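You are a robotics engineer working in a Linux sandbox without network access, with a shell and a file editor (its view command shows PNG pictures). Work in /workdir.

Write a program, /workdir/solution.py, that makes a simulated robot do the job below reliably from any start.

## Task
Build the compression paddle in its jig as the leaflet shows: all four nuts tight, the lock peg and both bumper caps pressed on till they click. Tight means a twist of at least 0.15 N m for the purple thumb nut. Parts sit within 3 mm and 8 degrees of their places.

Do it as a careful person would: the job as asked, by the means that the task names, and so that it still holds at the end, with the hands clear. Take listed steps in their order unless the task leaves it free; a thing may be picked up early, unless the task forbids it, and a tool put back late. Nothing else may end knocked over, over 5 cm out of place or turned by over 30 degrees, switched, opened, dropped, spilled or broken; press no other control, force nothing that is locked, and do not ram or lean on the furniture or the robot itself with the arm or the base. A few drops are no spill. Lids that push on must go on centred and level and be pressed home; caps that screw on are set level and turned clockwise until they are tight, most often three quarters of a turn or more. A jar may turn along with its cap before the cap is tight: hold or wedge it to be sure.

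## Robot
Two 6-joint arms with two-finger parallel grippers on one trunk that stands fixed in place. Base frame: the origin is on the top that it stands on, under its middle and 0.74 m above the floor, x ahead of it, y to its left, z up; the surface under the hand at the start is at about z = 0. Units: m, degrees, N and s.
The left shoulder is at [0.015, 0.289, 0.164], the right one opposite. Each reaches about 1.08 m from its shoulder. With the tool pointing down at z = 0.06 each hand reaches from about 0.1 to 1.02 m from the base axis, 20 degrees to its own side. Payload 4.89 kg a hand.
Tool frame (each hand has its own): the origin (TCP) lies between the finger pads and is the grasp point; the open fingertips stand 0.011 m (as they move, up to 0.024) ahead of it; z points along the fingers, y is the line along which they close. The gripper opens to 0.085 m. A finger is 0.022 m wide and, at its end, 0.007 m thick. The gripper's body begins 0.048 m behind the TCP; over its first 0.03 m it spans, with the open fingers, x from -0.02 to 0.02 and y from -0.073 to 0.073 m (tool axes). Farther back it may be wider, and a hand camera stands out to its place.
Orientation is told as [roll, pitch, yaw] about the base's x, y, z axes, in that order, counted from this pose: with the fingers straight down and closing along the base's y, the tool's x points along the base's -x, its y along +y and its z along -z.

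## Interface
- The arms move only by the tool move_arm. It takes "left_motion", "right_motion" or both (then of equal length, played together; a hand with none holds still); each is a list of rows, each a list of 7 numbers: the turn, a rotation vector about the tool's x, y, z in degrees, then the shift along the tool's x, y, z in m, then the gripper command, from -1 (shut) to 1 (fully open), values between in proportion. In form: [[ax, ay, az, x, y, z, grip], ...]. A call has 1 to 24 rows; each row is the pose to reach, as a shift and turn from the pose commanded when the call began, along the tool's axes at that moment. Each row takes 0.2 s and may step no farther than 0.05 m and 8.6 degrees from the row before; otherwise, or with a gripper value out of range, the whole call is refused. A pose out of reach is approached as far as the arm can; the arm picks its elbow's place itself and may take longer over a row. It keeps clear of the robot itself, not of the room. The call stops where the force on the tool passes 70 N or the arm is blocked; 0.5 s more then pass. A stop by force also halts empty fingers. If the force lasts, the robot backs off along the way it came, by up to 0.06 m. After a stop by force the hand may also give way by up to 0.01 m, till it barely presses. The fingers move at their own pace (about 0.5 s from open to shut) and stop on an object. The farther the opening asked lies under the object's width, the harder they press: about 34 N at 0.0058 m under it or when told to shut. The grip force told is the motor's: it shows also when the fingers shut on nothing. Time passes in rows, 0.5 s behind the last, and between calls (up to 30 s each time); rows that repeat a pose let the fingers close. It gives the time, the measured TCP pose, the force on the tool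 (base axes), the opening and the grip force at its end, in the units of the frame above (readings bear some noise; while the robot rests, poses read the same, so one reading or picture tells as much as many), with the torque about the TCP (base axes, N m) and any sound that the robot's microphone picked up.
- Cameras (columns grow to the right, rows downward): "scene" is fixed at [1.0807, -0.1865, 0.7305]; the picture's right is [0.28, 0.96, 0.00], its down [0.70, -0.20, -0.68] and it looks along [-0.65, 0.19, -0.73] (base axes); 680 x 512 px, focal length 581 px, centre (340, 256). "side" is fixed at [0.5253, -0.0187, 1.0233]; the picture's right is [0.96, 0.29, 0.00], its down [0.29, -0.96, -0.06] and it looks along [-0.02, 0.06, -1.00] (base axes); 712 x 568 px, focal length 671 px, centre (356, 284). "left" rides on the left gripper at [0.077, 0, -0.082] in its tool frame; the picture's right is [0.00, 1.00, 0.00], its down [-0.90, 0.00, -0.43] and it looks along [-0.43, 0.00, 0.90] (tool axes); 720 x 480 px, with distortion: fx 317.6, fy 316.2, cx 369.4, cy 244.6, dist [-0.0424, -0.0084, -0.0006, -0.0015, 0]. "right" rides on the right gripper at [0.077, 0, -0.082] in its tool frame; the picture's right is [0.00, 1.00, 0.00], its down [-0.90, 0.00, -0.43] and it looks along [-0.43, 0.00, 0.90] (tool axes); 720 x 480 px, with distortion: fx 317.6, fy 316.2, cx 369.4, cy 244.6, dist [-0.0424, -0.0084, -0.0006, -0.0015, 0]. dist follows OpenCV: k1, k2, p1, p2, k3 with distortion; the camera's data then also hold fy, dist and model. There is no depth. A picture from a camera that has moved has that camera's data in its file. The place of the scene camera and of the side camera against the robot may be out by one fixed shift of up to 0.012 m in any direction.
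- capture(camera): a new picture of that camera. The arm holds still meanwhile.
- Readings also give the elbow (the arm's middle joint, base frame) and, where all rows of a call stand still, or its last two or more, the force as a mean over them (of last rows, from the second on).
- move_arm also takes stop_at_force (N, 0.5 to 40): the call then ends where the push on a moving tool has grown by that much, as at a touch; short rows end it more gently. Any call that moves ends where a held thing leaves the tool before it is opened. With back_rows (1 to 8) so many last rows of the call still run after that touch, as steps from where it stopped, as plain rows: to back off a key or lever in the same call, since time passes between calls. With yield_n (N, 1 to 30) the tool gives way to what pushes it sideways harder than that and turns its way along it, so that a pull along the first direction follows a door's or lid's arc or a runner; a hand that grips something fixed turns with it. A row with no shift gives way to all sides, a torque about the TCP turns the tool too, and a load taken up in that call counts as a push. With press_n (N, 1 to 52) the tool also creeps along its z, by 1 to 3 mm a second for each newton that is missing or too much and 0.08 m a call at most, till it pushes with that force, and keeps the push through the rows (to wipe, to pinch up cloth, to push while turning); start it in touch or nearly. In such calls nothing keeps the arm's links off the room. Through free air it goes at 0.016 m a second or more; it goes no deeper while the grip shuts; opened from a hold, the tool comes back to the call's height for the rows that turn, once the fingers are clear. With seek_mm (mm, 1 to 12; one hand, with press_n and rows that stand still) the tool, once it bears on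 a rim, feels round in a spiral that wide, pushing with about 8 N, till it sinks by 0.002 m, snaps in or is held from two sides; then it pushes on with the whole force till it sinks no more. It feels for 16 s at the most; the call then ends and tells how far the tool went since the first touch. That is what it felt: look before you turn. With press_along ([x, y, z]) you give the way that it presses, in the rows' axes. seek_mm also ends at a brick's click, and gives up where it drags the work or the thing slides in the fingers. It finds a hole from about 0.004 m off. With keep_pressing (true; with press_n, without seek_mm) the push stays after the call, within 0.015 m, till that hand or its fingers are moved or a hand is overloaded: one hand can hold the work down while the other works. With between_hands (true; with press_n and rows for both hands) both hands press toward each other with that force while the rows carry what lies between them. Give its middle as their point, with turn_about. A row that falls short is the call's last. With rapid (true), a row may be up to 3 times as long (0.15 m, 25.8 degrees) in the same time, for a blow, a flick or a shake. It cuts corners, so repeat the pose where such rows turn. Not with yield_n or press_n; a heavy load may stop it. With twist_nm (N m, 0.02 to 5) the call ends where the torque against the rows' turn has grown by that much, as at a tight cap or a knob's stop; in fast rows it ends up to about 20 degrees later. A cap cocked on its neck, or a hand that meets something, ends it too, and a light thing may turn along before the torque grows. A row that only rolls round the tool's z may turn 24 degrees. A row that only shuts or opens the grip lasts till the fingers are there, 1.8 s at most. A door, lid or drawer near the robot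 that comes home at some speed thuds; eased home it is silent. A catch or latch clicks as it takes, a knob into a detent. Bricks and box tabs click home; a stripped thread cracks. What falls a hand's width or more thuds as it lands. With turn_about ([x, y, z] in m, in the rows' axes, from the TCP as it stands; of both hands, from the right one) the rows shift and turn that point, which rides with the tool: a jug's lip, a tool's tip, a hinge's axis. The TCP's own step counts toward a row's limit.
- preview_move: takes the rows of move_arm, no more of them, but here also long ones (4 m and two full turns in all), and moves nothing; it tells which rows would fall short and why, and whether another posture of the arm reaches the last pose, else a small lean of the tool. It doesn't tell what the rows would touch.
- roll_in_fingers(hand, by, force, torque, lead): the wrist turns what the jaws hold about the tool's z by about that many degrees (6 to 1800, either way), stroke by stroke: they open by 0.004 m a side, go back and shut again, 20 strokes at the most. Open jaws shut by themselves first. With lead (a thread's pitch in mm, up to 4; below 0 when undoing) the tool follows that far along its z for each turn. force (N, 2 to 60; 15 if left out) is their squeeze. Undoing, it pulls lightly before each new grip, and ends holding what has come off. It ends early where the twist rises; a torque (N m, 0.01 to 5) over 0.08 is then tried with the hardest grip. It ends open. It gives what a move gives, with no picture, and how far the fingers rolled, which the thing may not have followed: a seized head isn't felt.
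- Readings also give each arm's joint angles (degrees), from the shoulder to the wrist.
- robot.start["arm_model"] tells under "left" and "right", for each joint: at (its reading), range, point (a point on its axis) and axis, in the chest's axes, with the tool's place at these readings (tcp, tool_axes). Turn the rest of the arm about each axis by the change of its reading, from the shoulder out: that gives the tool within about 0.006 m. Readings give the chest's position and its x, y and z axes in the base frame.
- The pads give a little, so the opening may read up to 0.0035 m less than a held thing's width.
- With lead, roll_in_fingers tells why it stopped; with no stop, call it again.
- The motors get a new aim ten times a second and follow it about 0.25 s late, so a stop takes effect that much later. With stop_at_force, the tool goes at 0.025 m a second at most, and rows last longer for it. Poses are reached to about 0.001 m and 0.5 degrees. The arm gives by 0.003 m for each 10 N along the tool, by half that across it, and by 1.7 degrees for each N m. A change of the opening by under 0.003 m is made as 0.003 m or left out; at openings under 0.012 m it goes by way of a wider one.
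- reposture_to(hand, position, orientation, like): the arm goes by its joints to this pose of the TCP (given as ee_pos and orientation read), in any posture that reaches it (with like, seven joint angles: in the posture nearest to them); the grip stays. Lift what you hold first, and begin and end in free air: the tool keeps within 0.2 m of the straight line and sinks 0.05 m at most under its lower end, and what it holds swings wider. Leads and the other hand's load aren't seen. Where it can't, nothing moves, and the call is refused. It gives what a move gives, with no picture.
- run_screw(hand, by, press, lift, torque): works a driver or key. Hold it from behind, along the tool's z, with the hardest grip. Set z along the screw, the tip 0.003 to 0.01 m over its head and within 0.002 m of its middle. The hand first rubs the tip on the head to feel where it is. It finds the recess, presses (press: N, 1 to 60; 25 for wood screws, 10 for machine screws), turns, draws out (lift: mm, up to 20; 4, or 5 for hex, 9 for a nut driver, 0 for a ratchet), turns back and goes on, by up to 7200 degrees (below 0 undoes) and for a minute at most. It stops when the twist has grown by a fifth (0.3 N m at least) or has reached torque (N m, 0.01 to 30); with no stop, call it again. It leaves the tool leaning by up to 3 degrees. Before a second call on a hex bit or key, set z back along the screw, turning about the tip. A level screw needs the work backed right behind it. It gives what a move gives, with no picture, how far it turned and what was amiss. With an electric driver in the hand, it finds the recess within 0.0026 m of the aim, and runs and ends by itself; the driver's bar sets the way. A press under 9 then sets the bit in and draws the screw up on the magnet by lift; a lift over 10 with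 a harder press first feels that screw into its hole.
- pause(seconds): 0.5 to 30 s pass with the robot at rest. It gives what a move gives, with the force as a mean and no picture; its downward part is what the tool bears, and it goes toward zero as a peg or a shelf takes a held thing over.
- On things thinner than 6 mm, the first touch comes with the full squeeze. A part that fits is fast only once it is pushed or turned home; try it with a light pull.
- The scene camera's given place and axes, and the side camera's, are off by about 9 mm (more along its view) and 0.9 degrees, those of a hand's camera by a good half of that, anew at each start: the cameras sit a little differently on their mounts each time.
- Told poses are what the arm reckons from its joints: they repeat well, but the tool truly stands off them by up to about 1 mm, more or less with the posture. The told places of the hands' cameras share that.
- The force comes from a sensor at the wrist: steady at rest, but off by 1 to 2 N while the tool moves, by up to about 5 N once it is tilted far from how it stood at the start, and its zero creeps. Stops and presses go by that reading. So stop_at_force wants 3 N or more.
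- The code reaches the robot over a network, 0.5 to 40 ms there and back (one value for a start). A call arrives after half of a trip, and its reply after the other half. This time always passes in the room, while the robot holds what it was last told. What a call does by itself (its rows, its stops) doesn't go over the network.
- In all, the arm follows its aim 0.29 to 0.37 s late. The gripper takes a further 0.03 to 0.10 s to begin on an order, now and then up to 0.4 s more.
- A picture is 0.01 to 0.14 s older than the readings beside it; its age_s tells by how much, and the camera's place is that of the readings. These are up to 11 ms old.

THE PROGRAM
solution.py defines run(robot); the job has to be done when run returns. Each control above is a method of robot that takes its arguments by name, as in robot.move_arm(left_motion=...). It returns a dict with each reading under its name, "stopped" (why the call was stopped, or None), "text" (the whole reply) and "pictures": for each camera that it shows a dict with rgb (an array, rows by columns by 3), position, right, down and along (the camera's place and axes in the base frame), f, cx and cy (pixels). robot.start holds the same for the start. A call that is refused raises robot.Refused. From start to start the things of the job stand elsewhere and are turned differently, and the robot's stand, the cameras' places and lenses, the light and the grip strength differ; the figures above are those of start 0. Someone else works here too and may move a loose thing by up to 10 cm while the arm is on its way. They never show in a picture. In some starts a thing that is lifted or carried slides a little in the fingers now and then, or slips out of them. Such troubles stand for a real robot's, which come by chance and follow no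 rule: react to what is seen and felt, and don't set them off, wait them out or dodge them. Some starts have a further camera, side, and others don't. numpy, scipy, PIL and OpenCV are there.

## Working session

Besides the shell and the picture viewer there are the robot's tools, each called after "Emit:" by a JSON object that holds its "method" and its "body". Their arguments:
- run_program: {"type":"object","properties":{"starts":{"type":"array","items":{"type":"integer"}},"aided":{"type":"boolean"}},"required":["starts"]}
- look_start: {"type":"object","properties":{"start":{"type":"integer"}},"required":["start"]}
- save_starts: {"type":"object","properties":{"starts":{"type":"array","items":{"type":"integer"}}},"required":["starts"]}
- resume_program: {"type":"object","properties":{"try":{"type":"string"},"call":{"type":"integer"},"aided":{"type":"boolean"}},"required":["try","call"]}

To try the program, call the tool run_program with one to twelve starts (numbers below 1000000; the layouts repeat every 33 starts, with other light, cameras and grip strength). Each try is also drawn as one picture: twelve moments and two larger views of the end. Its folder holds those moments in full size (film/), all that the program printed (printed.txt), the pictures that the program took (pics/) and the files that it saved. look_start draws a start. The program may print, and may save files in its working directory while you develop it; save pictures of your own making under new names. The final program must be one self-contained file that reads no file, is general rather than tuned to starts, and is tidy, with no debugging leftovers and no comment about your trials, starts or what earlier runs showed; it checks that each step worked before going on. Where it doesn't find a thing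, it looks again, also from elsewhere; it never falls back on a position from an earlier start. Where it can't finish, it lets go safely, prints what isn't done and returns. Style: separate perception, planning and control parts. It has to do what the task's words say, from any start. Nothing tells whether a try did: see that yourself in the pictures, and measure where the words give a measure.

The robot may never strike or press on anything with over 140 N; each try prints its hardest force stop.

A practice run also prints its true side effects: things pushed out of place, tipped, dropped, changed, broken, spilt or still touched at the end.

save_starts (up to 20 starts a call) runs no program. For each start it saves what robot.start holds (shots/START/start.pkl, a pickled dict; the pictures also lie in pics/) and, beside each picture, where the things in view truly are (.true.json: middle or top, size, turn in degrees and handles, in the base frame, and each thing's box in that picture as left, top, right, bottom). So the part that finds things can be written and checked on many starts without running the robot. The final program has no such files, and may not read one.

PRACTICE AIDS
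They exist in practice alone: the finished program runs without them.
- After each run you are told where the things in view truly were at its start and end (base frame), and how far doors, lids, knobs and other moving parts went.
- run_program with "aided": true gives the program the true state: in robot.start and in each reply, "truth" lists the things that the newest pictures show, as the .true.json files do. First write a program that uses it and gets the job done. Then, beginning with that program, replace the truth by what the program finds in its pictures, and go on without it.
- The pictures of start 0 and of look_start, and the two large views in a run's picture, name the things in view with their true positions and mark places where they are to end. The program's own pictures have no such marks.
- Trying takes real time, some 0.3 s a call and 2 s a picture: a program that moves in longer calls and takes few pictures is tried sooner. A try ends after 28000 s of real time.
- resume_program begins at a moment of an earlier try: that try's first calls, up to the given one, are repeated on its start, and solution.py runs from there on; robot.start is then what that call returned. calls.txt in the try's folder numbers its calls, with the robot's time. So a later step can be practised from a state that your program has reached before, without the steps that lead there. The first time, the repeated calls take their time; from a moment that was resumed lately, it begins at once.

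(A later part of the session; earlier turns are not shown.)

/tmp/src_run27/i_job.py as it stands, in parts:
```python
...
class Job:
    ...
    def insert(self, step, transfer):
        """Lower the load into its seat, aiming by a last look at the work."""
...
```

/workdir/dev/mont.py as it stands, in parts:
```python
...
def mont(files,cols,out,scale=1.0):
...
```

Emit:
{"method": "run_program", "body": {"starts": [1000,1003,1006,1009,1012,1015,1018,1021,1024,1027,1030,1002]}}

```text
start 1000: the program ran to its end; ended at 1449 s after 440 calls; force stops 0; side effects: none; picture: runs/027_start1000/film.png
truly, at the start (base frame, m): black paddle jig middle [0.354, -0.056, 0.018], turned 135.0 degrees; grey carrier block middle [0.482, -0.301, 0.027], turned 136.0 degrees; clear spot cup middle [0.137, 0.085, 0.027], turned 127.0 degrees; silver side arm middle [0.522, -0.239, 0.014], turned -134.0 degrees; red coding pin middle [0.453, 0.084, 0.012], turned -33.0 degrees; silver side arm middle [0.562, -0.197, 0.014], turned -134.0 degrees; yellow coding pin middle [0.665, -0.16, 0.016], turned -60.0 degrees; purple thumb nut middle [0.262, 0.098, 0.011], turned 127.0 degrees; purple thumb nut middle [0.214, 0.121, 0.011], turned 77.0 degrees; purple thumb nut middle [0.316, 0.139, 0.011], turned 127.0 degrees; purple thumb nut middle [0.15, 0.188, 0.011], turned 76.0 degrees; teal bumper cap middle [0.746, -0.252, 0.007], turned 131.0 degrees; teal bumper cap middle [0.51, 0.027, 0.007], turned -123.0 degrees; steel lock peg middle [0.265, 0.224, 0.013], turned -33.0 degrees; paddle leaflet middle [0.181, -0.245, 0.133], turned 130.0 degrees; paddle arm tray middle [0.55, -0.231, 0.006], turned 136.0 degrees
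truly, at the end (base frame, m): black paddle jig middle [0.353, -0.057, 0.018], turned 135.0 degrees; grey carrier block middle [0.314, -0.098, 0.033], turned 135.0 degrees; clear spot cup middle [0.384, -0.026, 0.033], turned 135.0 degrees; silver side arm middle [0.403, -0.093, 0.048], turned 135.0 degrees; red coding pin middle [0.335, -0.118, 0.039], turned 57.0 degrees; silver side arm middle [0.316, -0.009, 0.048], turned 136.0 degrees; yellow coding pin middle [0.292, -0.076, 0.039], turned -135.0 degrees; purple thumb nut middle [0.356, -0.14, 0.057], turned 97.0 degrees; purple thumb nut middle [0.426, -0.068, 0.057], turned 59.0 degrees; purple thumb nut middle [0.271, -0.055, 0.057], turned -164.0 degrees; purple thumb nut middle [0.341, 0.016, 0.057], turned 87.0 degrees; teal bumper cap middle [0.746, -0.252, 0.007], turned 131.0 degrees; teal bumper cap middle [0.51, 0.027, 0.007], turned -123.0 degrees; steel lock peg middle [0.315, -0.098, 0.055], turned 9.0 degrees; paddle leaflet middle [0.181, -0.245, 0.133], turned 130.0 degrees; paddle cup tray middle [0.202, 0.135, 0.006], turned 127.0 degrees
lock peg: the part does not click
lock peg: there is no place to look from
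lock peg: there is no place to look from
lock peg: there is no place to look from
lock peg: there is no place to look from
lock peg: there is no place to look from
lock peg: there is no place to look from
lock peg: there is no place to look from
Stopping: the lock peg did not succeed in 8 attempts
Not done: lock peg, left cap, right cap

start 1003: the program ran to its end; ended at 1293 s after 355 calls; force stops 0; side effects: none; picture: runs/027_start1003/film.png
truly, at the start (base frame, m): black paddle jig middle [0.354, -0.056, 0.018], turned 135.0 degrees; grey carrier block middle [0.468, -0.295, 0.027], turned 135.0 degrees; clear spot cup middle [0.126, 0.066, 0.027], turned 130.0 degrees; silver side arm middle [0.508, -0.234, 0.014], turned -135.0 degrees; red coding pin middle [0.48, 0.037, 0.012], turned -146.0 degrees; silver side arm middle [0.549, -0.193, 0.014], turned -135.0 degrees; yellow coding pin middle [0.594, -0.175, 0.016], turned -81.0 degrees; purple thumb nut middle [0.251, 0.084, 0.011], turned 130.0 degrees; purple thumb nut middle [0.226, 0.255, 0.011], turned 27.0 degrees; purple thumb nut middle [0.303, 0.128, 0.011], turned 130.0 degrees; purple thumb nut middle [0.147, 0.156, 0.011], turned -4.0 degrees; teal bumper cap middle [0.742, -0.266, 0.007], turned -148.0 degrees; teal bumper cap middle [0.518, -0.009, 0.007], turned 15.0 degrees; steel lock peg middle [0.063, 0.126, 0.013], turned -70.0 degrees; paddle leaflet middle [0.159, -0.245, 0.133], turned 133.0 degrees; paddle arm tray middle [0.537, -0.226, 0.006], turned 135.0 degrees
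truly, at the end (base frame, m): black paddle jig middle [0.354, -0.055, 0.018], turned 135.0 degrees; grey carrier block middle [0.313, -0.096, 0.033], turned 134.0 degrees; clear spot cup middle [0.385, -0.027, 0.033], turned 134.0 degrees; silver side arm middle [0.402, -0.094, 0.048], turned 134.0 degrees; red coding pin middle [0.334, -0.117, 0.039], turned -102.0 degrees; silver side arm middle [0.319, -0.008, 0.048], turned 134.0 degrees; yellow coding pin middle [0.292, -0.074, 0.039], turned -111.0 degrees; purple thumb nut middle [0.355, -0.139, 0.057], turned 97.0 degrees; purple thumb nut middle [0.344, 0.016, 0.057], turned 48.0 degrees; purple thumb nut middle [0.271, -0.053, 0.057], turned 94.0 degrees; purple thumb nut middle [0.427, -0.07, 0.057], turned -44.0 degrees; teal bumper cap middle [0.368, 0.039, 0.057], turned -90.0 degrees; teal bumper cap middle [0.45, -0.047, 0.057], turned -1.0 degrees; steel lock peg middle [0.313, -0.096, 0.053], turned 2.0 degrees; paddle leaflet middle [0.159, -0.245, 0.133], turned 133.0 degrees; paddle cup tray middle [0.189, 0.119, 0.006], turned 130.0 degrees
The paddle is built.

start 1006: the program ran to its end; ended at 1272 s after 364 calls; force stops 0; side effects: none; picture: runs/027_start1006/film.png
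truly, at the start (base frame, m): black paddle jig middle [0.354, 0.014, 0.018], turned 135.0 degrees; grey carrier block middle [0.492, -0.258, 0.027], turned 144.0 degrees; clear spot cup middle [0.144, 0.156, 0.027], turned -44.0 degrees; silver side arm middle [0.522, -0.191, 0.014], turned -126.0 degrees; red coding pin middle [0.565, -0.054, 0.016], turned -121.0 degrees; silver side arm middle [0.556, -0.144, 0.014], turned -126.0 degrees; yellow coding pin middle [0.492, 0.099, 0.012], turned 24.0 degrees; purple thumb nut middle [0.248, 0.169, 0.011], turned 135.0 degrees; purple thumb nut middle [0.24, 0.357, 0.007], turned -149.0 degrees; purple thumb nut middle [0.296, 0.217, 0.011], turned 135.0 degrees; purple thumb nut middle [0.175, 0.274, 0.011], turned -32.0 degrees; teal bumper cap middle [0.641, -0.208, 0.011], turned -34.0 degrees; teal bumper cap middle [0.518, 0.067, 0.007], turned -120.0 degrees; steel lock peg middle [0.227, 0.22, 0.013], turned 31.0 degrees; paddle arm tray middle [0.55, -0.179, 0.006], turned 144.0 degrees; paddle leaflet middle [0.19, -0.213, 0.133], turned 133.0 degrees
truly, at the end (base frame, m): black paddle jig middle [0.354, 0.014, 0.018], turned 135.0 degrees; grey carrier block middle [0.314, -0.027, 0.033], turned 135.0 degrees; clear spot cup middle [0.384, 0.044, 0.033], turned 135.0 degrees; silver side arm middle [0.402, -0.023, 0.048], turned 134.0 degrees; red coding pin middle [0.335, -0.048, 0.039], turned -61.0 degrees; silver side arm middle [0.317, 0.062, 0.048], turned 135.0 degrees; yellow coding pin middle [0.293, -0.005, 0.039], turned -81.0 degrees; purple thumb nut middle [0.271, 0.016, 0.057], turned 112.0 degrees; purple thumb nut middle [0.342, 0.087, 0.057], turned 140.0 degrees; purple thumb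 nut middle [0.356, -0.069, 0.057], turned 90.0 degrees; purple thumb nut middle [0.426, 0.002, 0.057], turned -174.0 degrees; teal bumper cap middle [0.365, 0.11, 0.057], turned 10.0 degrees; teal bumper cap middle [0.451, 0.025, 0.057], turned -122.0 degrees; steel lock peg middle [0.313, -0.026, 0.054], turned 92.0 degrees; paddle leaflet middle [0.19, -0.213, 0.133], turned 133.0 degrees; paddle cup tray middle [0.184, 0.198, 0.006], turned 135.0 degrees
left nut on the block: the fingers missed the part
The paddle is built.

start 1009: the program ran to its end; ended at 1286 s after 356 calls; force stops 0; side effects: none; picture: runs/027_start1009/film.png
truly, at the start (base frame, m): black paddle jig middle [0.354, -0.056, 0.018], turned 135.0 degrees; grey carrier block middle [0.468, -0.295, 0.027], turned 135.0 degrees; clear spot cup middle [0.127, 0.05, 0.027], turned 135.0 degrees; silver side arm middle [0.508, -0.234, 0.014], turned -135.0 degrees; red coding pin middle [0.416, 0.058, 0.012], turned 179.0 degrees; silver side arm middle [0.549, -0.193, 0.014], turned -135.0 degrees; yellow coding pin middle [0.561, -0.043, 0.012], turned 97.0 degrees; purple thumb nut middle [0.249, 0.079, 0.011], turned 135.0 degrees; purple thumb nut middle [0.275, 0.26, 0.007], turned -29.0 degrees; purple thumb nut middle [0.297, 0.127, 0.011], turned 135.0 degrees; purple thumb nut middle [0.188, 0.176, 0.011], turned 174.0 degrees; teal bumper cap middle [0.757, -0.245, 0.007], turned -138.0 degrees; teal bumper cap middle [0.641, -0.114, 0.007], turned -10.0 degrees; steel lock peg middle [0.21, 0.219, 0.013], turned 79.0 degrees; paddle leaflet middle [0.169, -0.258, 0.133], turned 132.0 degrees; paddle arm tray middle [0.537, -0.226, 0.006], turned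 135.0 degrees
truly, at the end (base frame, m): black paddle jig middle [0.353, -0.056, 0.018], turned 136.0 degrees; grey carrier block middle [0.313, -0.096, 0.033], turned 136.0 degrees; clear spot cup middle [0.384, -0.027, 0.033], turned 135.0 degrees; silver side arm middle [0.402, -0.093, 0.048], turned 135.0 degrees; red coding pin middle [0.335, -0.117, 0.039], turned 105.0 degrees; silver side arm middle [0.316, -0.008, 0.048], turned 135.0 degrees; yellow coding pin middle [0.291, -0.075, 0.039], turned 67.0 degrees; purple thumb nut middle [0.356, -0.138, 0.057], turned 105.0 degrees; purple thumb nut middle [0.342, 0.016, 0.057], turned -42.0 degrees; purple thumb nut middle [0.27, -0.054, 0.057], turned 112.0 degrees; purple thumb nut middle [0.427, -0.069, 0.057], turned -161.0 degrees; teal bumper cap middle [0.365, 0.039, 0.057], turned 178.0 degrees; teal bumper cap middle [0.45, -0.045, 0.057], turned -13.0 degrees; steel lock peg middle [0.313, -0.096, 0.053], turned -42.0 degrees; paddle leaflet middle [0.169, -0.258, 0.133], turned 132.0 degrees; paddle cup tray middle [0.185, 0.108, 0.006], turned 135.0 degrees
The paddle is built.

start 1012: the program ran to its end; ended at 1305 s after 367 calls; force stops 0; side effects: none; picture: runs/027_start1012/film.png
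truly, at the start (base frame, m): black paddle jig middle [0.354, -0.057, 0.018], turned 135.0 degrees; grey carrier block middle [0.468, -0.296, 0.027], turned 135.0 degrees; clear spot cup middle [0.094, 0.071, 0.027], turned -49.0 degrees; silver side arm middle [0.508, -0.234, 0.014], turned -135.0 degrees; red coding pin middle [0.471, 0.02, 0.012], turned 19.0 degrees; silver side arm middle [0.549, -0.193, 0.014], turned -135.0 degrees; yellow coding pin middle [0.658, -0.163, 0.016], turned -179.0 degrees; purple thumb nut middle [0.254, 0.095, 0.011], turned 140.0 degrees; purple thumb nut middle [0.141, 0.14, 0.011], turned 22.0 degrees; purple thumb nut middle [0.298, 0.147, 0.011], turned 140.0 degrees; purple thumb nut middle [0.215, 0.244, 0.011], turned -41.0 degrees; teal bumper cap middle [0.669, -0.352, 0.007], turned -58.0 degrees; teal bumper cap middle [0.647, -0.125, 0.007], turned -141.0 degrees; steel lock peg middle [0.265, 0.168, 0.013], turned 143.0 degrees; paddle arm tray middle [0.537, -0.226, 0.006], turned 135.0 degrees; paddle leaflet middle [0.221, -0.266, 0.133], turned 132.0 degrees
truly, at the end (base frame, m): black paddle jig middle [0.353, -0.057, 0.018], turned 135.0 degrees; grey carrier block middle [0.312, -0.098, 0.033], turned 135.0 degrees; clear spot cup middle [0.384, -0.028, 0.033], turned -45.0 degrees; silver side arm middle [0.401, -0.095, 0.048], turned 133.0 degrees; red coding pin middle [0.334, -0.119, 0.039], turned -56.0 degrees; silver side arm middle [0.317, -0.01, 0.048], turned 133.0 degrees; yellow coding pin middle [0.292, -0.076, 0.039], turned 92.0 degrees; purple thumb nut middle [0.355, -0.14, 0.057], turned -129.0 degrees; purple thumb nut middle [0.427, -0.07, 0.057], turned 88.0 degrees; purple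 thumb nut middle [0.27, -0.055, 0.057], turned -146.0 degrees; purple thumb nut middle [0.342, 0.014, 0.057], turned -84.0 degrees; teal bumper cap middle [0.367, 0.037, 0.057], turned -93.0 degrees; teal bumper cap middle [0.451, -0.048, 0.057], turned -145.0 degrees; steel lock peg middle [0.312, -0.098, 0.053], turned -44.0 degrees; paddle leaflet middle [0.221, -0.266, 0.133], turned 132.0 degrees; paddle cup tray middle [0.188, 0.119, 0.006], turned 140.0 degrees
The paddle is built.

start 1015: the program ran to its end; ended at 1221 s after 325 calls; force stops 0; side effects: none; picture: runs/027_start1015/film.png
truly, at the start (base frame, m): black paddle jig middle [0.389, -0.021, 0.018], turned 135.0 degrees; grey carrier block middle [0.525, -0.304, 0.027], turned 140.0 degrees; clear spot cup middle [0.22, 0.126, 0.027], turned 132.0 degrees; silver side arm middle [0.56, -0.239, 0.014], turned -130.0 degrees; red coding pin middle [0.704, -0.106, 0.012], turned -15.0 degrees; silver side arm middle [0.598, -0.195, 0.014], turned -130.0 degrees; yellow coding pin middle [0.501, 0.063, 0.012], turned -150.0 degrees; purple thumb nut middle [0.3, 0.155, 0.011], turned 140.0 degrees; purple thumb nut middle [0.29, 0.281, 0.011], turned 122.0 degrees; purple thumb nut middle [0.344, 0.207, 0.011], turned 140.0 degrees; purple thumb nut middle [0.253, 0.304, 0.011], turned 135.0 degrees; teal bumper cap middle [0.684, -0.202, 0.011], turned 141.0 degrees; teal bumper cap middle [0.617, -0.162, 0.011], turned 53.0 degrees; steel lock peg middle [0.265, 0.232, 0.013], turned 57.0 degrees; paddle arm tray middle [0.589, -0.229, 0.006], turned 140.0 degrees; paddle leaflet middle [0.197, -0.214, 0.133], turned 134.0 degrees
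truly, at the end (base frame, m): black paddle jig middle [0.389, -0.021, 0.018], turned 135.0 degrees; grey carrier block middle [0.348, -0.062, 0.033], turned 135.0 degrees; clear spot cup middle [0.419, 0.009, 0.033], turned 135.0 degrees; silver side arm middle [0.437, -0.058, 0.048], turned 134.0 degrees; red coding pin middle [0.37, -0.083, 0.039], turned -105.0 degrees; silver side arm middle [0.352, 0.027, 0.048], turned 134.0 degrees; yellow coding pin middle [0.327, -0.04, 0.039], turned -165.0 degrees; purple thumb nut middle [0.391, -0.104, 0.057], turned 107.0 degrees; purple thumb nut middle [0.462, -0.034, 0.057], turned 162.0 degrees; purple thumb nut middle [0.306, -0.02, 0.057], turned 72.0 degrees; purple thumb nut middle [0.377, 0.051, 0.057], turned 168.0 degrees; teal bumper cap middle [0.4, 0.074, 0.057], turned -159.0 degrees; teal bumper cap middle [0.486, -0.011, 0.057], turned 51.0 degrees; steel lock peg middle [0.349, -0.062, 0.053], turned 148.0 degrees; paddle leaflet middle [0.197, -0.214, 0.133], turned 134.0 degrees; paddle cup tray middle [0.234, 0.179, 0.006], turned 139.0 degrees
right nut on the cup: the fingers missed the part
The paddle is built.

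start 1018: the program ran to its end; ended at 1211 s after 329 calls; force stops 0; side effects: none; picture: runs/027_start1018/film.png
truly, at the start (base frame, m): black paddle jig middle [0.354, -0.056, 0.018], turned 135.0 degrees; grey carrier block middle [0.468, -0.295, 0.027], turned 135.0 degrees; clear spot cup middle [0.129, 0.072, 0.027], turned 136.0 degrees; silver side arm middle [0.508, -0.234, 0.014], turned -135.0 degrees; red coding pin middle [0.492, 0.006, 0.012], turned 114.0 degrees; silver side arm middle [0.549, -0.193, 0.014], turned -135.0 degrees; yellow coding pin middle [0.599, -0.104, 0.016], turned -89.0 degrees; purple thumb nut middle [0.25, 0.104, 0.011], turned 136.0 degrees; purple thumb nut middle [0.283, 0.196, 0.011], turned 151.0 degrees; purple thumb nut middle [0.297, 0.154, 0.011], turned 136.0 degrees; purple thumb nut middle [0.256, 0.235, 0.011], turned -8.0 degrees; teal bumper cap middle [0.712, -0.29, 0.007], turned 148.0 degrees; teal bumper cap middle [0.431, 0.111, 0.007], turned -32.0 degrees; steel lock peg middle [0.185, 0.198, 0.013], turned -110.0 degrees; paddle arm tray middle [0.537, -0.226, 0.006], turned 135.0 degrees; paddle leaflet middle [0.164, -0.237, 0.133], turned 132.0 degrees
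truly, at the end (base frame, m): black paddle jig middle [0.353, -0.057, 0.018], turned 135.0 degrees; grey carrier block middle [0.313, -0.097, 0.033], turned 135.0 degrees; clear spot cup middle [0.385, -0.028, 0.033], turned 134.0 degrees; silver side arm middle [0.402, -0.094, 0.048], turned 134.0 degrees; red coding pin middle [0.335, -0.119, 0.039], turned -170.0 degrees; silver side arm middle [0.317, -0.009, 0.048], turned 134.0 degrees; yellow coding pin middle [0.292, -0.076, 0.039], turned -179.0 degrees; purple thumb nut middle [0.355, -0.14, 0.057], turned -135.0 degrees; purple thumb nut middle [0.427, -0.07, 0.057], turned 102.0 degrees; purple thumb nut middle [0.271, -0.055, 0.057], turned 77.0 degrees; purple thumb nut middle [0.343, 0.015, 0.057], turned -115.0 degrees; teal bumper cap middle [0.367, 0.037, 0.057], turned 100.0 degrees; teal bumper cap middle [0.451, -0.046, 0.057], turned -47.0 degrees; steel lock peg middle [0.314, -0.098, 0.054], turned -21.0 degrees; paddle leaflet middle [0.164, -0.237, 0.133], turned 132.0 degrees; paddle arm tray middle [0.537, -0.226, 0.006], turned 135.0 degrees
The paddle is built.

start 1021: the program ran to its end; ended at 1276 s after 362 calls; force stops 0; side effects: none; picture: runs/027_start1021/film.png
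truly, at the start (base frame, m): black paddle jig middle [0.354, -0.056, 0.018], turned 135.0 degrees; grey carrier block middle [0.469, -0.31, 0.027], turned 139.0 degrees; clear spot cup middle [0.134, 0.085, 0.027], turned 127.0 degrees; silver side arm middle [0.505, -0.246, 0.014], turned -131.0 degrees; red coding pin middle [0.613, -0.147, 0.016], turned -2.0 degrees; silver side arm middle [0.542, -0.202, 0.014], turned -131.0 degrees; yellow coding pin middle [0.505, 0.022, 0.012], turned 101.0 degrees; purple thumb nut middle [0.259, 0.097, 0.011], turned 127.0 degrees; purple thumb nut middle [0.234, 0.228, 0.011], turned -13.0 degrees; purple thumb nut middle [0.313, 0.138, 0.011], turned 127.0 degrees; purple thumb nut middle [0.229, 0.129, 0.011], turned 97.0 degrees; teal bumper cap middle [0.728, -0.276, 0.007], turned -57.0 degrees; teal bumper cap middle [0.631, -0.106, 0.007], turned -110.0 degrees; steel lock peg middle [0.191, 0.202, 0.013], turned -24.0 degrees; paddle leaflet middle [0.159, -0.237, 0.133], turned 135.0 degrees; paddle arm tray middle [0.533, -0.236, 0.006], turned 139.0 degrees
truly, at the end (base frame, m): black paddle jig middle [0.353, -0.057, 0.018], turned 135.0 degrees; grey carrier block middle [0.313, -0.097, 0.033], turned 135.0 degrees; clear spot cup middle [0.384, -0.027, 0.033], turned 135.0 degrees; silver side arm middle [0.317, -0.009, 0.048], turned 134.0 degrees; red coding pin middle [0.335, -0.119, 0.039], turned 58.0 degrees; silver side arm middle [0.401, -0.094, 0.048], turned 135.0 degrees; yellow coding pin middle [0.292, -0.077, 0.039], turned 56.0 degrees; purple thumb nut middle [0.356, -0.14, 0.057], turned -144.0 degrees; purple thumb nut middle [0.342, 0.015, 0.057], turned 60.0 degrees; purple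 thumb nut middle [0.271, -0.055, 0.057], turned -147.0 degrees; purple thumb nut middle [0.426, -0.07, 0.057], turned 82.0 degrees; teal bumper cap middle [0.366, 0.038, 0.057], turned -12.0 degrees; teal bumper cap middle [0.45, -0.046, 0.057], turned -127.0 degrees; steel lock peg middle [0.313, -0.097, 0.053], turned -54.0 degrees; paddle leaflet middle [0.159, -0.237, 0.133], turned 135.0 degrees; paddle cup tray middle [0.199, 0.134, 0.006], turned 127.0 degrees
left cap: the fingers missed the part
The paddle is built.

start 1024: the program ran to its end; ended at 1258 s after 343 calls; force stops 0; side effects: none; picture: runs/027_start1024/film.png
truly, at the start (base frame, m): black paddle jig middle [0.333, -0.073, 0.018], turned -148.0 degrees; grey carrier block middle [0.469, -0.288, 0.027], turned 131.0 degrees; clear spot cup middle [0.11, 0.061, 0.027], turned 134.0 degrees; silver side arm middle [0.514, -0.23, 0.014], turned -139.0 degrees; red coding pin middle [0.596, -0.144, 0.016], turned 50.0 degrees; silver side arm middle [0.558, -0.192, 0.014], turned -139.0 degrees; yellow coding pin middle [0.425, 0.057, 0.012], turned 37.0 degrees; purple thumb nut middle [0.232, 0.089, 0.011], turned 134.0 degrees; purple thumb nut middle [0.17, 0.158, 0.011], turned 158.0 degrees; purple thumb nut middle [0.281, 0.136, 0.011], turned 134.0 degrees; purple thumb nut middle [0.247, 0.209, 0.011], turned -104.0 degrees; teal bumper cap middle [0.709, -0.28, 0.007], turned -131.0 degrees; teal bumper cap middle [0.631, -0.128, 0.011], turned -162.0 degrees; steel lock peg middle [0.06, 0.135, 0.013], turned -26.0 degrees; paddle leaflet middle [0.163, -0.247, 0.133], turned 135.0 degrees; paddle arm tray middle [0.543, -0.224, 0.006], turned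 131.0 degrees
truly, at the end (base frame, m): black paddle jig middle [0.333, -0.073, 0.018], turned -148.0 degrees; grey carrier block middle [0.364, -0.122, 0.033], turned -148.0 degrees; clear spot cup middle [0.311, -0.037, 0.033], turned -148.0 degrees; silver side arm middle [0.381, -0.035, 0.048], turned -148.0 degrees; red coding pin middle [0.389, -0.105, 0.039], turned 97.0 degrees; silver side arm middle [0.28, -0.099, 0.048], turned -148.0 degrees; yellow coding pin middle [0.338, -0.138, 0.039], turned -6.0 degrees; purple thumb nut middle [0.415, -0.09, 0.057], turned 29.0 degrees; purple thumb nut middle [0.313, -0.154, 0.057], turned -111.0 degrees; purple thumb nut middle [0.362, -0.004, 0.057], turned -98.0 degrees; purple thumb nut middle [0.261, -0.069, 0.057], turned 175.0 degrees; teal bumper cap middle [0.244, -0.041, 0.057], turned -145.0 degrees; teal bumper cap middle [0.344, 0.023, 0.057], turned -114.0 degrees; steel lock peg middle [0.364, -0.122, 0.053], turned 43.0 degrees; paddle leaflet middle [0.163, -0.247, 0.133], turned 135.0 degrees; paddle cup tray middle [0.168, 0.119, 0.006], turned 134.0 degrees
The paddle is built.

start 1027: the program ran to its end; ended at 1325 s after 382 calls; force stops 0; side effects: none; picture: runs/027_start1027/film.png
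truly, at the start (base frame, m): black paddle jig middle [0.355, -0.083, 0.018], turned 49.0 degrees; grey carrier block middle [0.468, -0.295, 0.027], turned 135.0 degrees; clear spot cup middle [0.126, 0.069, 0.027], turned 135.0 degrees; silver side arm middle [0.508, -0.234, 0.014], turned -135.0 degrees; red coding pin middle [0.574, -0.045, 0.012], turned -168.0 degrees; silver side arm middle [0.549, -0.193, 0.014], turned -135.0 degrees; yellow coding pin middle [0.421, 0.095, 0.012], turned 27.0 degrees; purple thumb nut middle [0.248, 0.098, 0.011], turned 135.0 degrees; purple thumb nut middle [0.264, 0.178, 0.011], turned -39.0 degrees; purple thumb nut middle [0.296, 0.146, 0.011], turned 135.0 degrees; purple thumb nut middle [0.312, 0.219, 0.007], turned 45.0 degrees; teal bumper cap middle [0.622, -0.267, 0.011], turned 176.0 degrees; teal bumper cap middle [0.511, -0.025, 0.007], turned -137.0 degrees; steel lock peg middle [0.183, 0.139, 0.013], turned 161.0 degrees; paddle leaflet middle [0.163, -0.246, 0.133], turned 135.0 degrees; paddle arm tray middle [0.537, -0.226, 0.006], turned 135.0 degrees
truly, at the end (base frame, m): black paddle jig middle [0.343, -0.03, 0.018], turned 49.0 degrees; grey carrier block middle [0.299, 0.007, 0.033], turned -131.0 degrees; clear spot cup middle [0.374, -0.059, 0.033], turned -131.0 degrees; silver side arm middle [0.308, -0.081, 0.048], turned 48.0 degrees; red coding pin middle [0.279, -0.016, 0.039], turned -180.0 degrees; silver side arm middle [0.388, 0.009, 0.048], turned 48.0 degrees; yellow coding pin middle [0.319, 0.03, 0.039], turned 17.0 degrees; purple thumb nut middle [0.259, -0.038, 0.057], turned -166.0 degrees; purple thumb nut middle [0.335, -0.104, 0.057], turned 7.0 degrees; purple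 thumb nut middle [0.339, 0.052, 0.057], turned -168.0 degrees; purple thumb nut middle [0.414, -0.014, 0.057], turned 108.0 degrees; teal bumper cap middle [0.438, -0.036, 0.057], turned 179.0 degrees; teal bumper cap middle [0.359, -0.126, 0.057], turned -150.0 degrees; steel lock peg middle [0.299, 0.007, 0.053], turned 19.0 degrees; paddle leaflet middle [0.163, -0.246, 0.133], turned 135.0 degrees; paddle cup tray middle [0.184, 0.127, 0.006], turned 135.0 degrees
The paddle is built.

start 1030: the program ran to its end; ended at 1349 s after 367 calls; force stops 0; side effects: none; picture: runs/027_start1030/film.png
truly, at the start (base frame, m): black paddle jig middle [0.389, -0.021, 0.018], turned 135.0 degrees; grey carrier block middle [0.504, -0.26, 0.027], turned 135.0 degrees; clear spot cup middle [0.128, 0.131, 0.027], turned 156.0 degrees; silver side arm middle [0.544, -0.199, 0.014], turned -135.0 degrees; red coding pin middle [0.477, 0.073, 0.012], turned -72.0 degrees; silver side arm middle [0.585, -0.158, 0.014], turned -135.0 degrees; yellow coding pin middle [0.595, -0.088, 0.016], turned -6.0 degrees; purple thumb nut middle [0.273, 0.121, 0.011], turned 131.0 degrees; purple thumb nut middle [0.246, 0.279, 0.011], turned -12.0 degrees; purple thumb nut middle [0.324, 0.165, 0.011], turned 131.0 degrees; purple thumb nut middle [0.301, 0.24, 0.011], turned -70.0 degrees; teal bumper cap middle [0.709, -0.315, 0.007], turned -142.0 degrees; teal bumper cap middle [0.459, 0.147, 0.007], turned -66.0 degrees; steel lock peg middle [0.351, 0.249, 0.009], turned 122.0 degrees; paddle arm tray middle [0.573, -0.191, 0.006], turned 135.0 degrees
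truly, at the end (base frame, m): black paddle jig middle [0.389, -0.022, 0.018], turned 135.0 degrees; grey carrier block middle [0.349, -0.062, 0.033], turned 135.0 degrees; clear spot cup middle [0.42, 0.008, 0.033], turned -45.0 degrees; silver side arm middle [0.352, 0.026, 0.048], turned 134.0 degrees; red coding pin middle [0.371, -0.084, 0.039], turned -147.0 degrees; silver side arm middle [0.437, -0.058, 0.048], turned 135.0 degrees; yellow coding pin middle [0.328, -0.04, 0.039], turned -82.0 degrees; purple thumb nut middle [0.392, -0.104, 0.057], turned 99.0 degrees; purple thumb nut middle [0.378, 0.051, 0.057], turned -43.0 degrees; purple thumb nut middle [0.307, -0.02, 0.057], turned 89.0 degrees; purple thumb nut middle [0.462, -0.035, 0.057], turned -27.0 degrees; teal bumper cap middle [0.401, 0.073, 0.057], turned -127.0 degrees; teal bumper cap middle [0.485, -0.01, 0.057], turned -81.0 degrees; steel lock peg middle [0.349, -0.062, 0.053], turned -32.0 degrees; paddle leaflet middle [0.22, -0.237, 0.133], turned 134.0 degrees; paddle arm tray middle [0.573, -0.191, 0.006], turned 135.0 degrees
left arm: the fingers missed the part
The paddle is built.

start 1002: the program ran to its end; ended at 1263 s after 364 calls; force stops 0; side effects: none; picture: runs/027_start1002/film.png
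truly, at the start (base frame, m): black paddle jig middle [0.334, -0.079, 0.018], turned -145.0 degrees; grey carrier block middle [0.476, -0.287, 0.027], turned 133.0 degrees; clear spot cup middle [0.126, 0.064, 0.027], turned 135.0 degrees; silver side arm middle [0.518, -0.227, 0.014], turned -137.0 degrees; red coding pin middle [0.409, 0.101, 0.012], turned 17.0 degrees; silver side arm middle [0.56, -0.187, 0.014], turned -137.0 degrees; yellow coding pin middle [0.438, 0.034, 0.012], turned 141.0 degrees; purple thumb nut middle [0.249, 0.094, 0.011], turned 135.0 degrees; purple thumb nut middle [0.139, 0.212, 0.011], turned 178.0 degrees; purple thumb nut middle [0.297, 0.142, 0.011], turned 135.0 degrees; purple thumb nut middle [0.245, 0.237, 0.011], turned 90.0 degrees; teal bumper cap middle [0.673, -0.315, 0.007], turned -21.0 degrees; teal bumper cap middle [0.566, -0.148, 0.011], turned 129.0 degrees; steel lock peg middle [0.152, 0.127, 0.013], turned -117.0 degrees; paddle leaflet middle [0.18, -0.242, 0.133], turned 136.0 degrees; paddle arm tray middle [0.548, -0.22, 0.006], turned 133.0 degrees
truly, at the end (base frame, m): black paddle jig middle [0.334, -0.079, 0.018], turned -145.0 degrees; grey carrier block middle [0.368, -0.126, 0.033], turned -145.0 degrees; clear spot cup middle [0.31, -0.044, 0.033], turned -145.0 degrees; silver side arm middle [0.379, -0.038, 0.048], turned -145.0 degrees; red coding pin middle [0.392, -0.109, 0.039], turned -52.0 degrees; silver side arm middle [0.282, -0.108, 0.048], turned -145.0 degrees; yellow coding pin middle [0.342, -0.143, 0.039], turned 162.0 degrees; purple thumb nut middle [0.416, -0.091, 0.057], turned -179.0 degrees; purple thumb nut middle [0.261, -0.079, 0.057], turned 127.0 degrees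; purple thumb nut middle [0.319, -0.161, 0.057], turned 66.0 degrees; purple thumb nut middle [0.359, -0.009, 0.057], turned 63.0 degrees; teal bumper cap middle [0.242, -0.052, 0.057], turned -30.0 degrees; teal bumper cap middle [0.339, 0.017, 0.057], turned 134.0 degrees; steel lock peg middle [0.368, -0.126, 0.053], turned 56.0 degrees; paddle leaflet middle [0.18, -0.242, 0.133], turned 136.0 degrees; paddle cup tray middle [0.184, 0.123, 0.006], turned 135.0 degrees
The paddle is built.
```

```bash
cd /workdir && ls runs/027_start1000 runs/027_start1000/pics | tail -40; cat runs/027_start1000/printed.txt; tail -n 175 runs/027_start1000/calls.txt | cut -c1-200
```

```text
444_left.json
444_left.png
446_left.json
446_left.png
449_left.json
449_left.png
451_left.json
451_left.png
453_left.json
453_left.png
455_left.json
455_left.png
457_left.json
457_left.png
460_left.json
460_left.png
462_left.json
462_left.png
464_left.json
464_left.png
466_left.json
466_left.png
468_left.json
468_left.png
471_left.json
471_left.png
474_left.json
474_left.png
476_left.json
476_left.png
478_left.json
478_left.png
480_left.json
480_left.png
482_left.json
482_left.png
484_left.json
484_left.png
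486_left.json
486_left.png
lock peg: the part does not click
lock peg: there is no place to look from
lock peg: there is no place to look from
lock peg: there is no place to look from
lock peg: there is no place to look from
lock peg: there is no place to look from
lock peg: there is no place to look from
lock peg: there is no place to look from
Stopping: the lock peg did not succeed in 8 attempts
Not done: lock peg, left cap, right cap
266 1100.7 s move_arm
267 1100.7 s capture
268 1102.2 s move_arm
269 1104.0 s move_arm
270 1105.0 s move_arm
271 1106.8 s move_arm
272 1107.9 s move_arm
273 1109.5 s move_arm
274 1111.4 s move_arm
275 1113.0 s move_arm
276 1114.7 s move_arm
277 1116.3 s move_arm
278 1117.9 s move_arm
279 1119.5 s move_arm
280 1121.1 s move_arm
281 1122.8 s move_arm
282 1124.4 s move_arm
283 1126.0 s move_arm
284 1127.2 s move_arm
285 1128.2 s move_arm
286 1129.2 s move_arm
287 1130.5 s move_arm
288 1130.5 s capture
289 1133.5 s move_arm
290 1133.5 s capture
291 1136.8 s move_arm
292 1136.8 s capture
293 1142.4 s move_arm
294 1144.6 s move_arm
295 1144.6 s capture
296 1146.2 s move_arm
297 1146.2 s capture
298 1149.3 s move_arm
299 1149.3 s capture
300 1154.8 s move_arm
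301 1154.8 s capture
302 1158.6 s move_arm
303 1158.6 s capture
304 1163.7 s move_arm
305 1163.8 s capture
306 1167.8 s move_arm
307 1170.4 s move_arm
308 1170.4 s capture
309 1174.5 s move_arm
310 1174.5 s capture
311 1177.1 s move_arm
312 1177.1 s capture
313 1181.2 s move_arm
314 1181.2 s capture
315 1185.2 s move_arm
316 1185.2 s capture
317 1189.6 s move_arm
318 1189.6 s capture
319 1192.5 s move_arm
320 1192.5 s capture
321 1199.7 s move_arm
322 1199.7 s capture
323 1203.6 s move_arm
324 1203.6 s capture
325 1206.5 s move_arm
326 1206.5 s capture
327 1209.6 s move_arm
328 1212.3 s move_arm
329 1212.3 s capture
330 1216.3 s move_arm
331 1216.3 s capture
332 1219.0 s move_arm
333 1219.0 s capture
334 1223.0 s move_arm
335 1223.0 s capture
336 1227.1 s move_arm
337 1227.1 s capture
338 1230.9 s move_arm
339 1230.9 s capture
340 1234.0 s move_arm
341 1234.0 s capture
342 1238.3 s move_arm
343 1238.3 s capture
344 1241.2 s move_arm
345 1241.3 s capture
346 1245.7 s move_arm
347 1245.7 s capture
348 1248.8 s move_arm
349 1248.8 s capture
350 1252.5 s move_arm
351 1255.2 s move_arm
352 1255.2 s capture
353 1259.2 s move_arm
354 1259.2 s capture
355 1261.9 s move_arm
356 1261.9 s capture
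357 1265.4 s move_arm
358 1265.4 s capture
359 1269.4 s move_arm
360 1269.4 s capture
361 1276.6 s move_arm
362 1279.4 s move_arm
363 1279.4 s capture
364 1282.5 s move_arm
365 1282.5 s capture
366 1286.5 s move_arm
367 1286.6 s capture
368 1289.7 s move_arm
369 1289.7 s capture
370 1294.1 s move_arm
371 1294.1 s capture
372 1297.2 s move_arm
373 1297.2 s capture
374 1300.9 s move_arm
375 1302.9 s move_arm
376 1302.9 s capture
377 1307.0 s move_arm
378 1307.0 s capture
379 1309.0 s move_arm
380 1309.0 s capture
381 1313.1 s move_arm
382 1313.1 s capture
383 1316.5 s move_arm
384 1316.5 s capture
385 1321.2 s move_arm
386 1321.2 s capture
387 1324.3 s move_arm
388 1324.3 s capture
389 1328.4 s move_arm
390 1328.4 s capture
391 1331.5 s move_arm
392 1331.5 s capture
393 1339.0 s move_arm
394 1339.0 s capture
395 1342.1 s move_arm
396 1342.2 s capture
397 1349.5 s move_arm
398 1349.5 s capture
399 1352.6 s move_arm
400 1352.6 s capture
401 1357.3 s move_arm
402 1360.0 s move_arm
403 1360.0 s capture
404 1364.0 s move_arm
405 1364.0 s capture
406 1366.7 s move_arm
407 1366.7 s capture
408 1370.7 s move_arm
409 1370.7 s capture
410 1374.8 s move_arm
411 1374.8 s capture
412 1382.0 s move_arm
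413 1382.0 s capture
414 1385.1 s move_arm
415 1385.1 s capture
416 1392.9 s move_arm
417 1392.9 s capture
418 1396.0 s move_arm
419 1396.0 s capture
420 1401.8 s move_arm
421 1401.8 s capture
422 1407.3 s move_arm
423 1409.6 s move_arm
424 1409.6 s capture
425 1414.5 s move_arm
426 1417.1 s move_arm
427 1417.1 s capture
428 1421.2 s move_arm
429 1421.2 s capture
430 1423.8 s move_arm
431 1423.8 s capture
432 1427.9 s move_arm
433 1427.9 s capture
434 1431.9 s move_arm
435 1431.9 s capture
436 1440.3 s move_arm
437 1440.3 s capture
438 1443.4 s move_arm
439 1443.4 s capture
440 1448.6 s move_arm
```

View /workdir/runs/027_start1000/film.png

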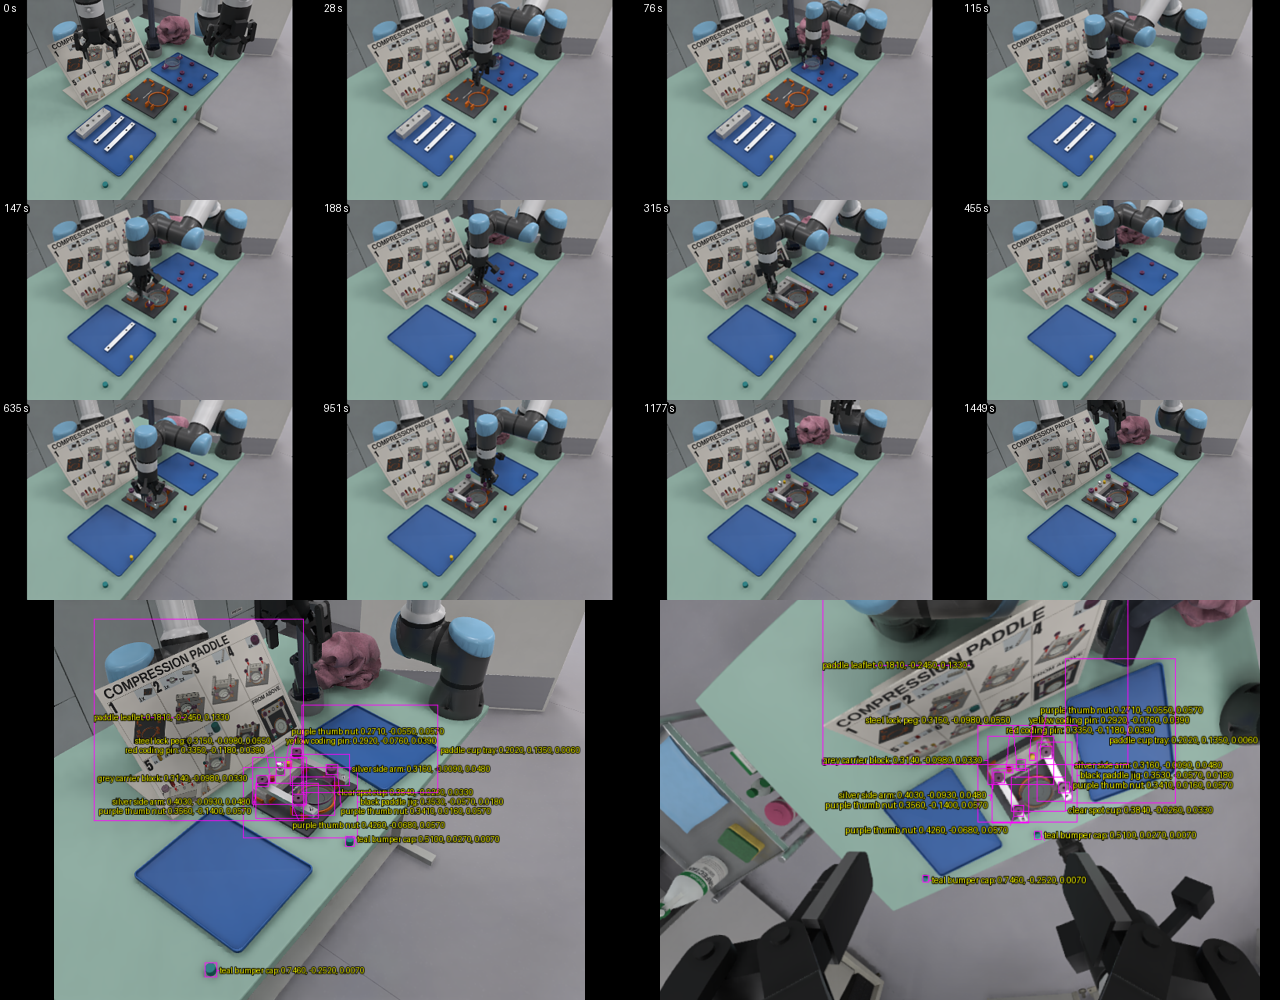

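```bash
cd /workdir && ls runs/027_start1000; ls runs/027_start1000/pics | grep png | tr '\n' ' ' | cut -c1-3000; sed -n 235,268p runs/027_start1000/calls.txt | tr '\n' ';'; cat dev/mont.py | head -30; cat runs/027_start1000/pics/486_left.json
```

```text
calls.txt
film
film.png
pics
printed.txt
solution.py
000_left.png 000_right.png 000_scene.png 000_side.png 004_left.png 006_left.png 009_left.png 011_left.png 014_left.png 016_left.png 019_left.png 021_left.png 023_left.png 026_left.png 028_left.png 030_left.png 033_left.png 036_left.png 044_left.png 051_left.png 053_left.png 056_left.png 059_left.png 067_left.png 074_left.png 076_left.png 079_left.png 081_left.png 089_left.png 096_left.png 098_left.png 100_left.png 103_left.png 110_left.png 117_left.png 119_left.png 122_left.png 124_left.png 131_left.png 143_left.png 146_left.png 148_left.png 150_left.png 156_left.png 170_left.png 172_left.png 174_left.png 176_left.png 183_left.png 195_left.png 197_left.png 199_left.png 201_left.png 213_left.png 215_left.png 221_left.png 233_left.png 235_left.png 237_left.png 239_left.png 245_left.png 251_left.png 253_left.png 256_left.png 258_left.png 264_left.png 270_left.png 272_left.png 274_left.png 276_left.png 287_left.png 290_left.png 301_left.png 303_left.png 309_left.png 331_left.png 333_left.png 335_left.png 338_left.png 340_left.png 342_left.png 344_left.png 346_left.png 348_left.png 351_left.png 353_left.png 356_left.png 358_left.png 360_left.png 362_left.png 364_left.png 366_left.png 368_left.png 370_left.png 373_left.png 375_left.png 377_left.png 379_left.png 381_left.png 383_left.png 385_left.png 387_left.png 390_left.png 392_left.png 394_left.png 397_left.png 399_left.png 401_left.png 403_left.png 405_left.png 408_left.png 410_left.png 412_left.png 414_left.png 416_left.png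 418_left.png 421_left.png 424_left.png 426_left.png 428_left.png 430_left.png 432_left.png 434_left.png 436_left.png 438_left.png 440_left.png 442_left.png 444_left.png 446_left.png 449_left.png 451_left.png 453_left.png 455_left.png 457_left.png 460_left.png 462_left.png 464_left.png 466_left.png 468_left.png 471_left.png 474_left.png 476_left.png 478_left.png 480_left.png 482_left.png 484_left.png 486_left.png 
235 1036.6 s capture;236 1038.3 s move_arm;237 1041.5 s move_arm;238 1042.5 s move_arm;239 1044.2 s move_arm;240 1045.6 s move_arm;241 1047.4 s move_arm;242 1049.0 s move_arm;243 1050.0 s move_arm;244 1051.7 s move_arm;245 1054.3 s move_arm;246 1054.3 s capture;247 1059.8 s move_arm;248 1059.9 s capture;249 1062.0 s move_arm;250 1065.2 s move_arm;251 1066.3 s move_arm;252 1067.9 s move_arm;253 1072.4 s move_arm;254 1074.4 s move_arm;255 1075.8 s move_arm;256 1076.8 s move_arm;257 1078.5 s move_arm;258 1083.6 s move_arm;259 1083.6 s capture;260 1088.6 s move_arm;261 1088.6 s capture;262 1090.3 s move_arm;263 1093.5 s move_arm;264 1094.5 s move_arm;265 1096.2 s move_arm;266 1100.7 s move_arm;267 1100.7 s capture;268 1102.2 s move_arm;import sys,cv2,numpy as np
def mont(files,cols,out,scale=1.0):
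    ims=[cv2.imread(f) if isinstance(f,str) else f for f in files]
    ims=[cv2.resize(i,None,fx=scale,fy=scale,interpolation=cv2.INTER_AREA if scale<1 else cv2.INTER_CUBIC) for i in ims]
    h=max(i.shape[0] for i in ims);w=max(i.shape[1] for i in ims)
    rows=(len(ims)+cols-1)//cols
    M=np.zeros((rows*h,cols*w,3),np.uint8)
    for k,i in enumerate(ims):
        M[k//cols*h:k//cols*h+i.shape[0],k%cols*w:k%cols*w+i.shape[1]]=i
    cv2.imwrite(out,M)
if __name__=='__main__':
    mont(sys.argv[4:],int(sys.argv[2]),sys.argv[1],float(sys.argv[3]))
{"position": [0.3809, 0.0932, 0.2606], "right": [0.9647, -0.2636, 0.0], "down": [-0.2382, -0.8717, 0.4282], "along": [-0.1128, -0.4131, -0.9036], "f": 317.6, "cx": 369.4, "cy": 244.6, "fy": 316.2, "dist": [-0.0424, -0.0084, -0.0006, -0.0015, 0], "model": "radial", "age_s": 0.099}
```

```bash
cd /workdir && python - <<'E'
import cv2,sys
sys.path.insert(0,'dev')
from mont import mont
ims=[]
for n in (301,303,309,331,333,335,338,340,342):
    im=cv2.imread('runs/027_start1000/pics/%03d_left.png'%n)
    c=im[60:400,180:560].copy(); cv2.putText(c,str(n),(5,15),0,0.5,(0,255,255),1); ims.append(c)
mont(ims,3,'/tmp/m.png',1.4)
E
```

```text
(no output)
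```

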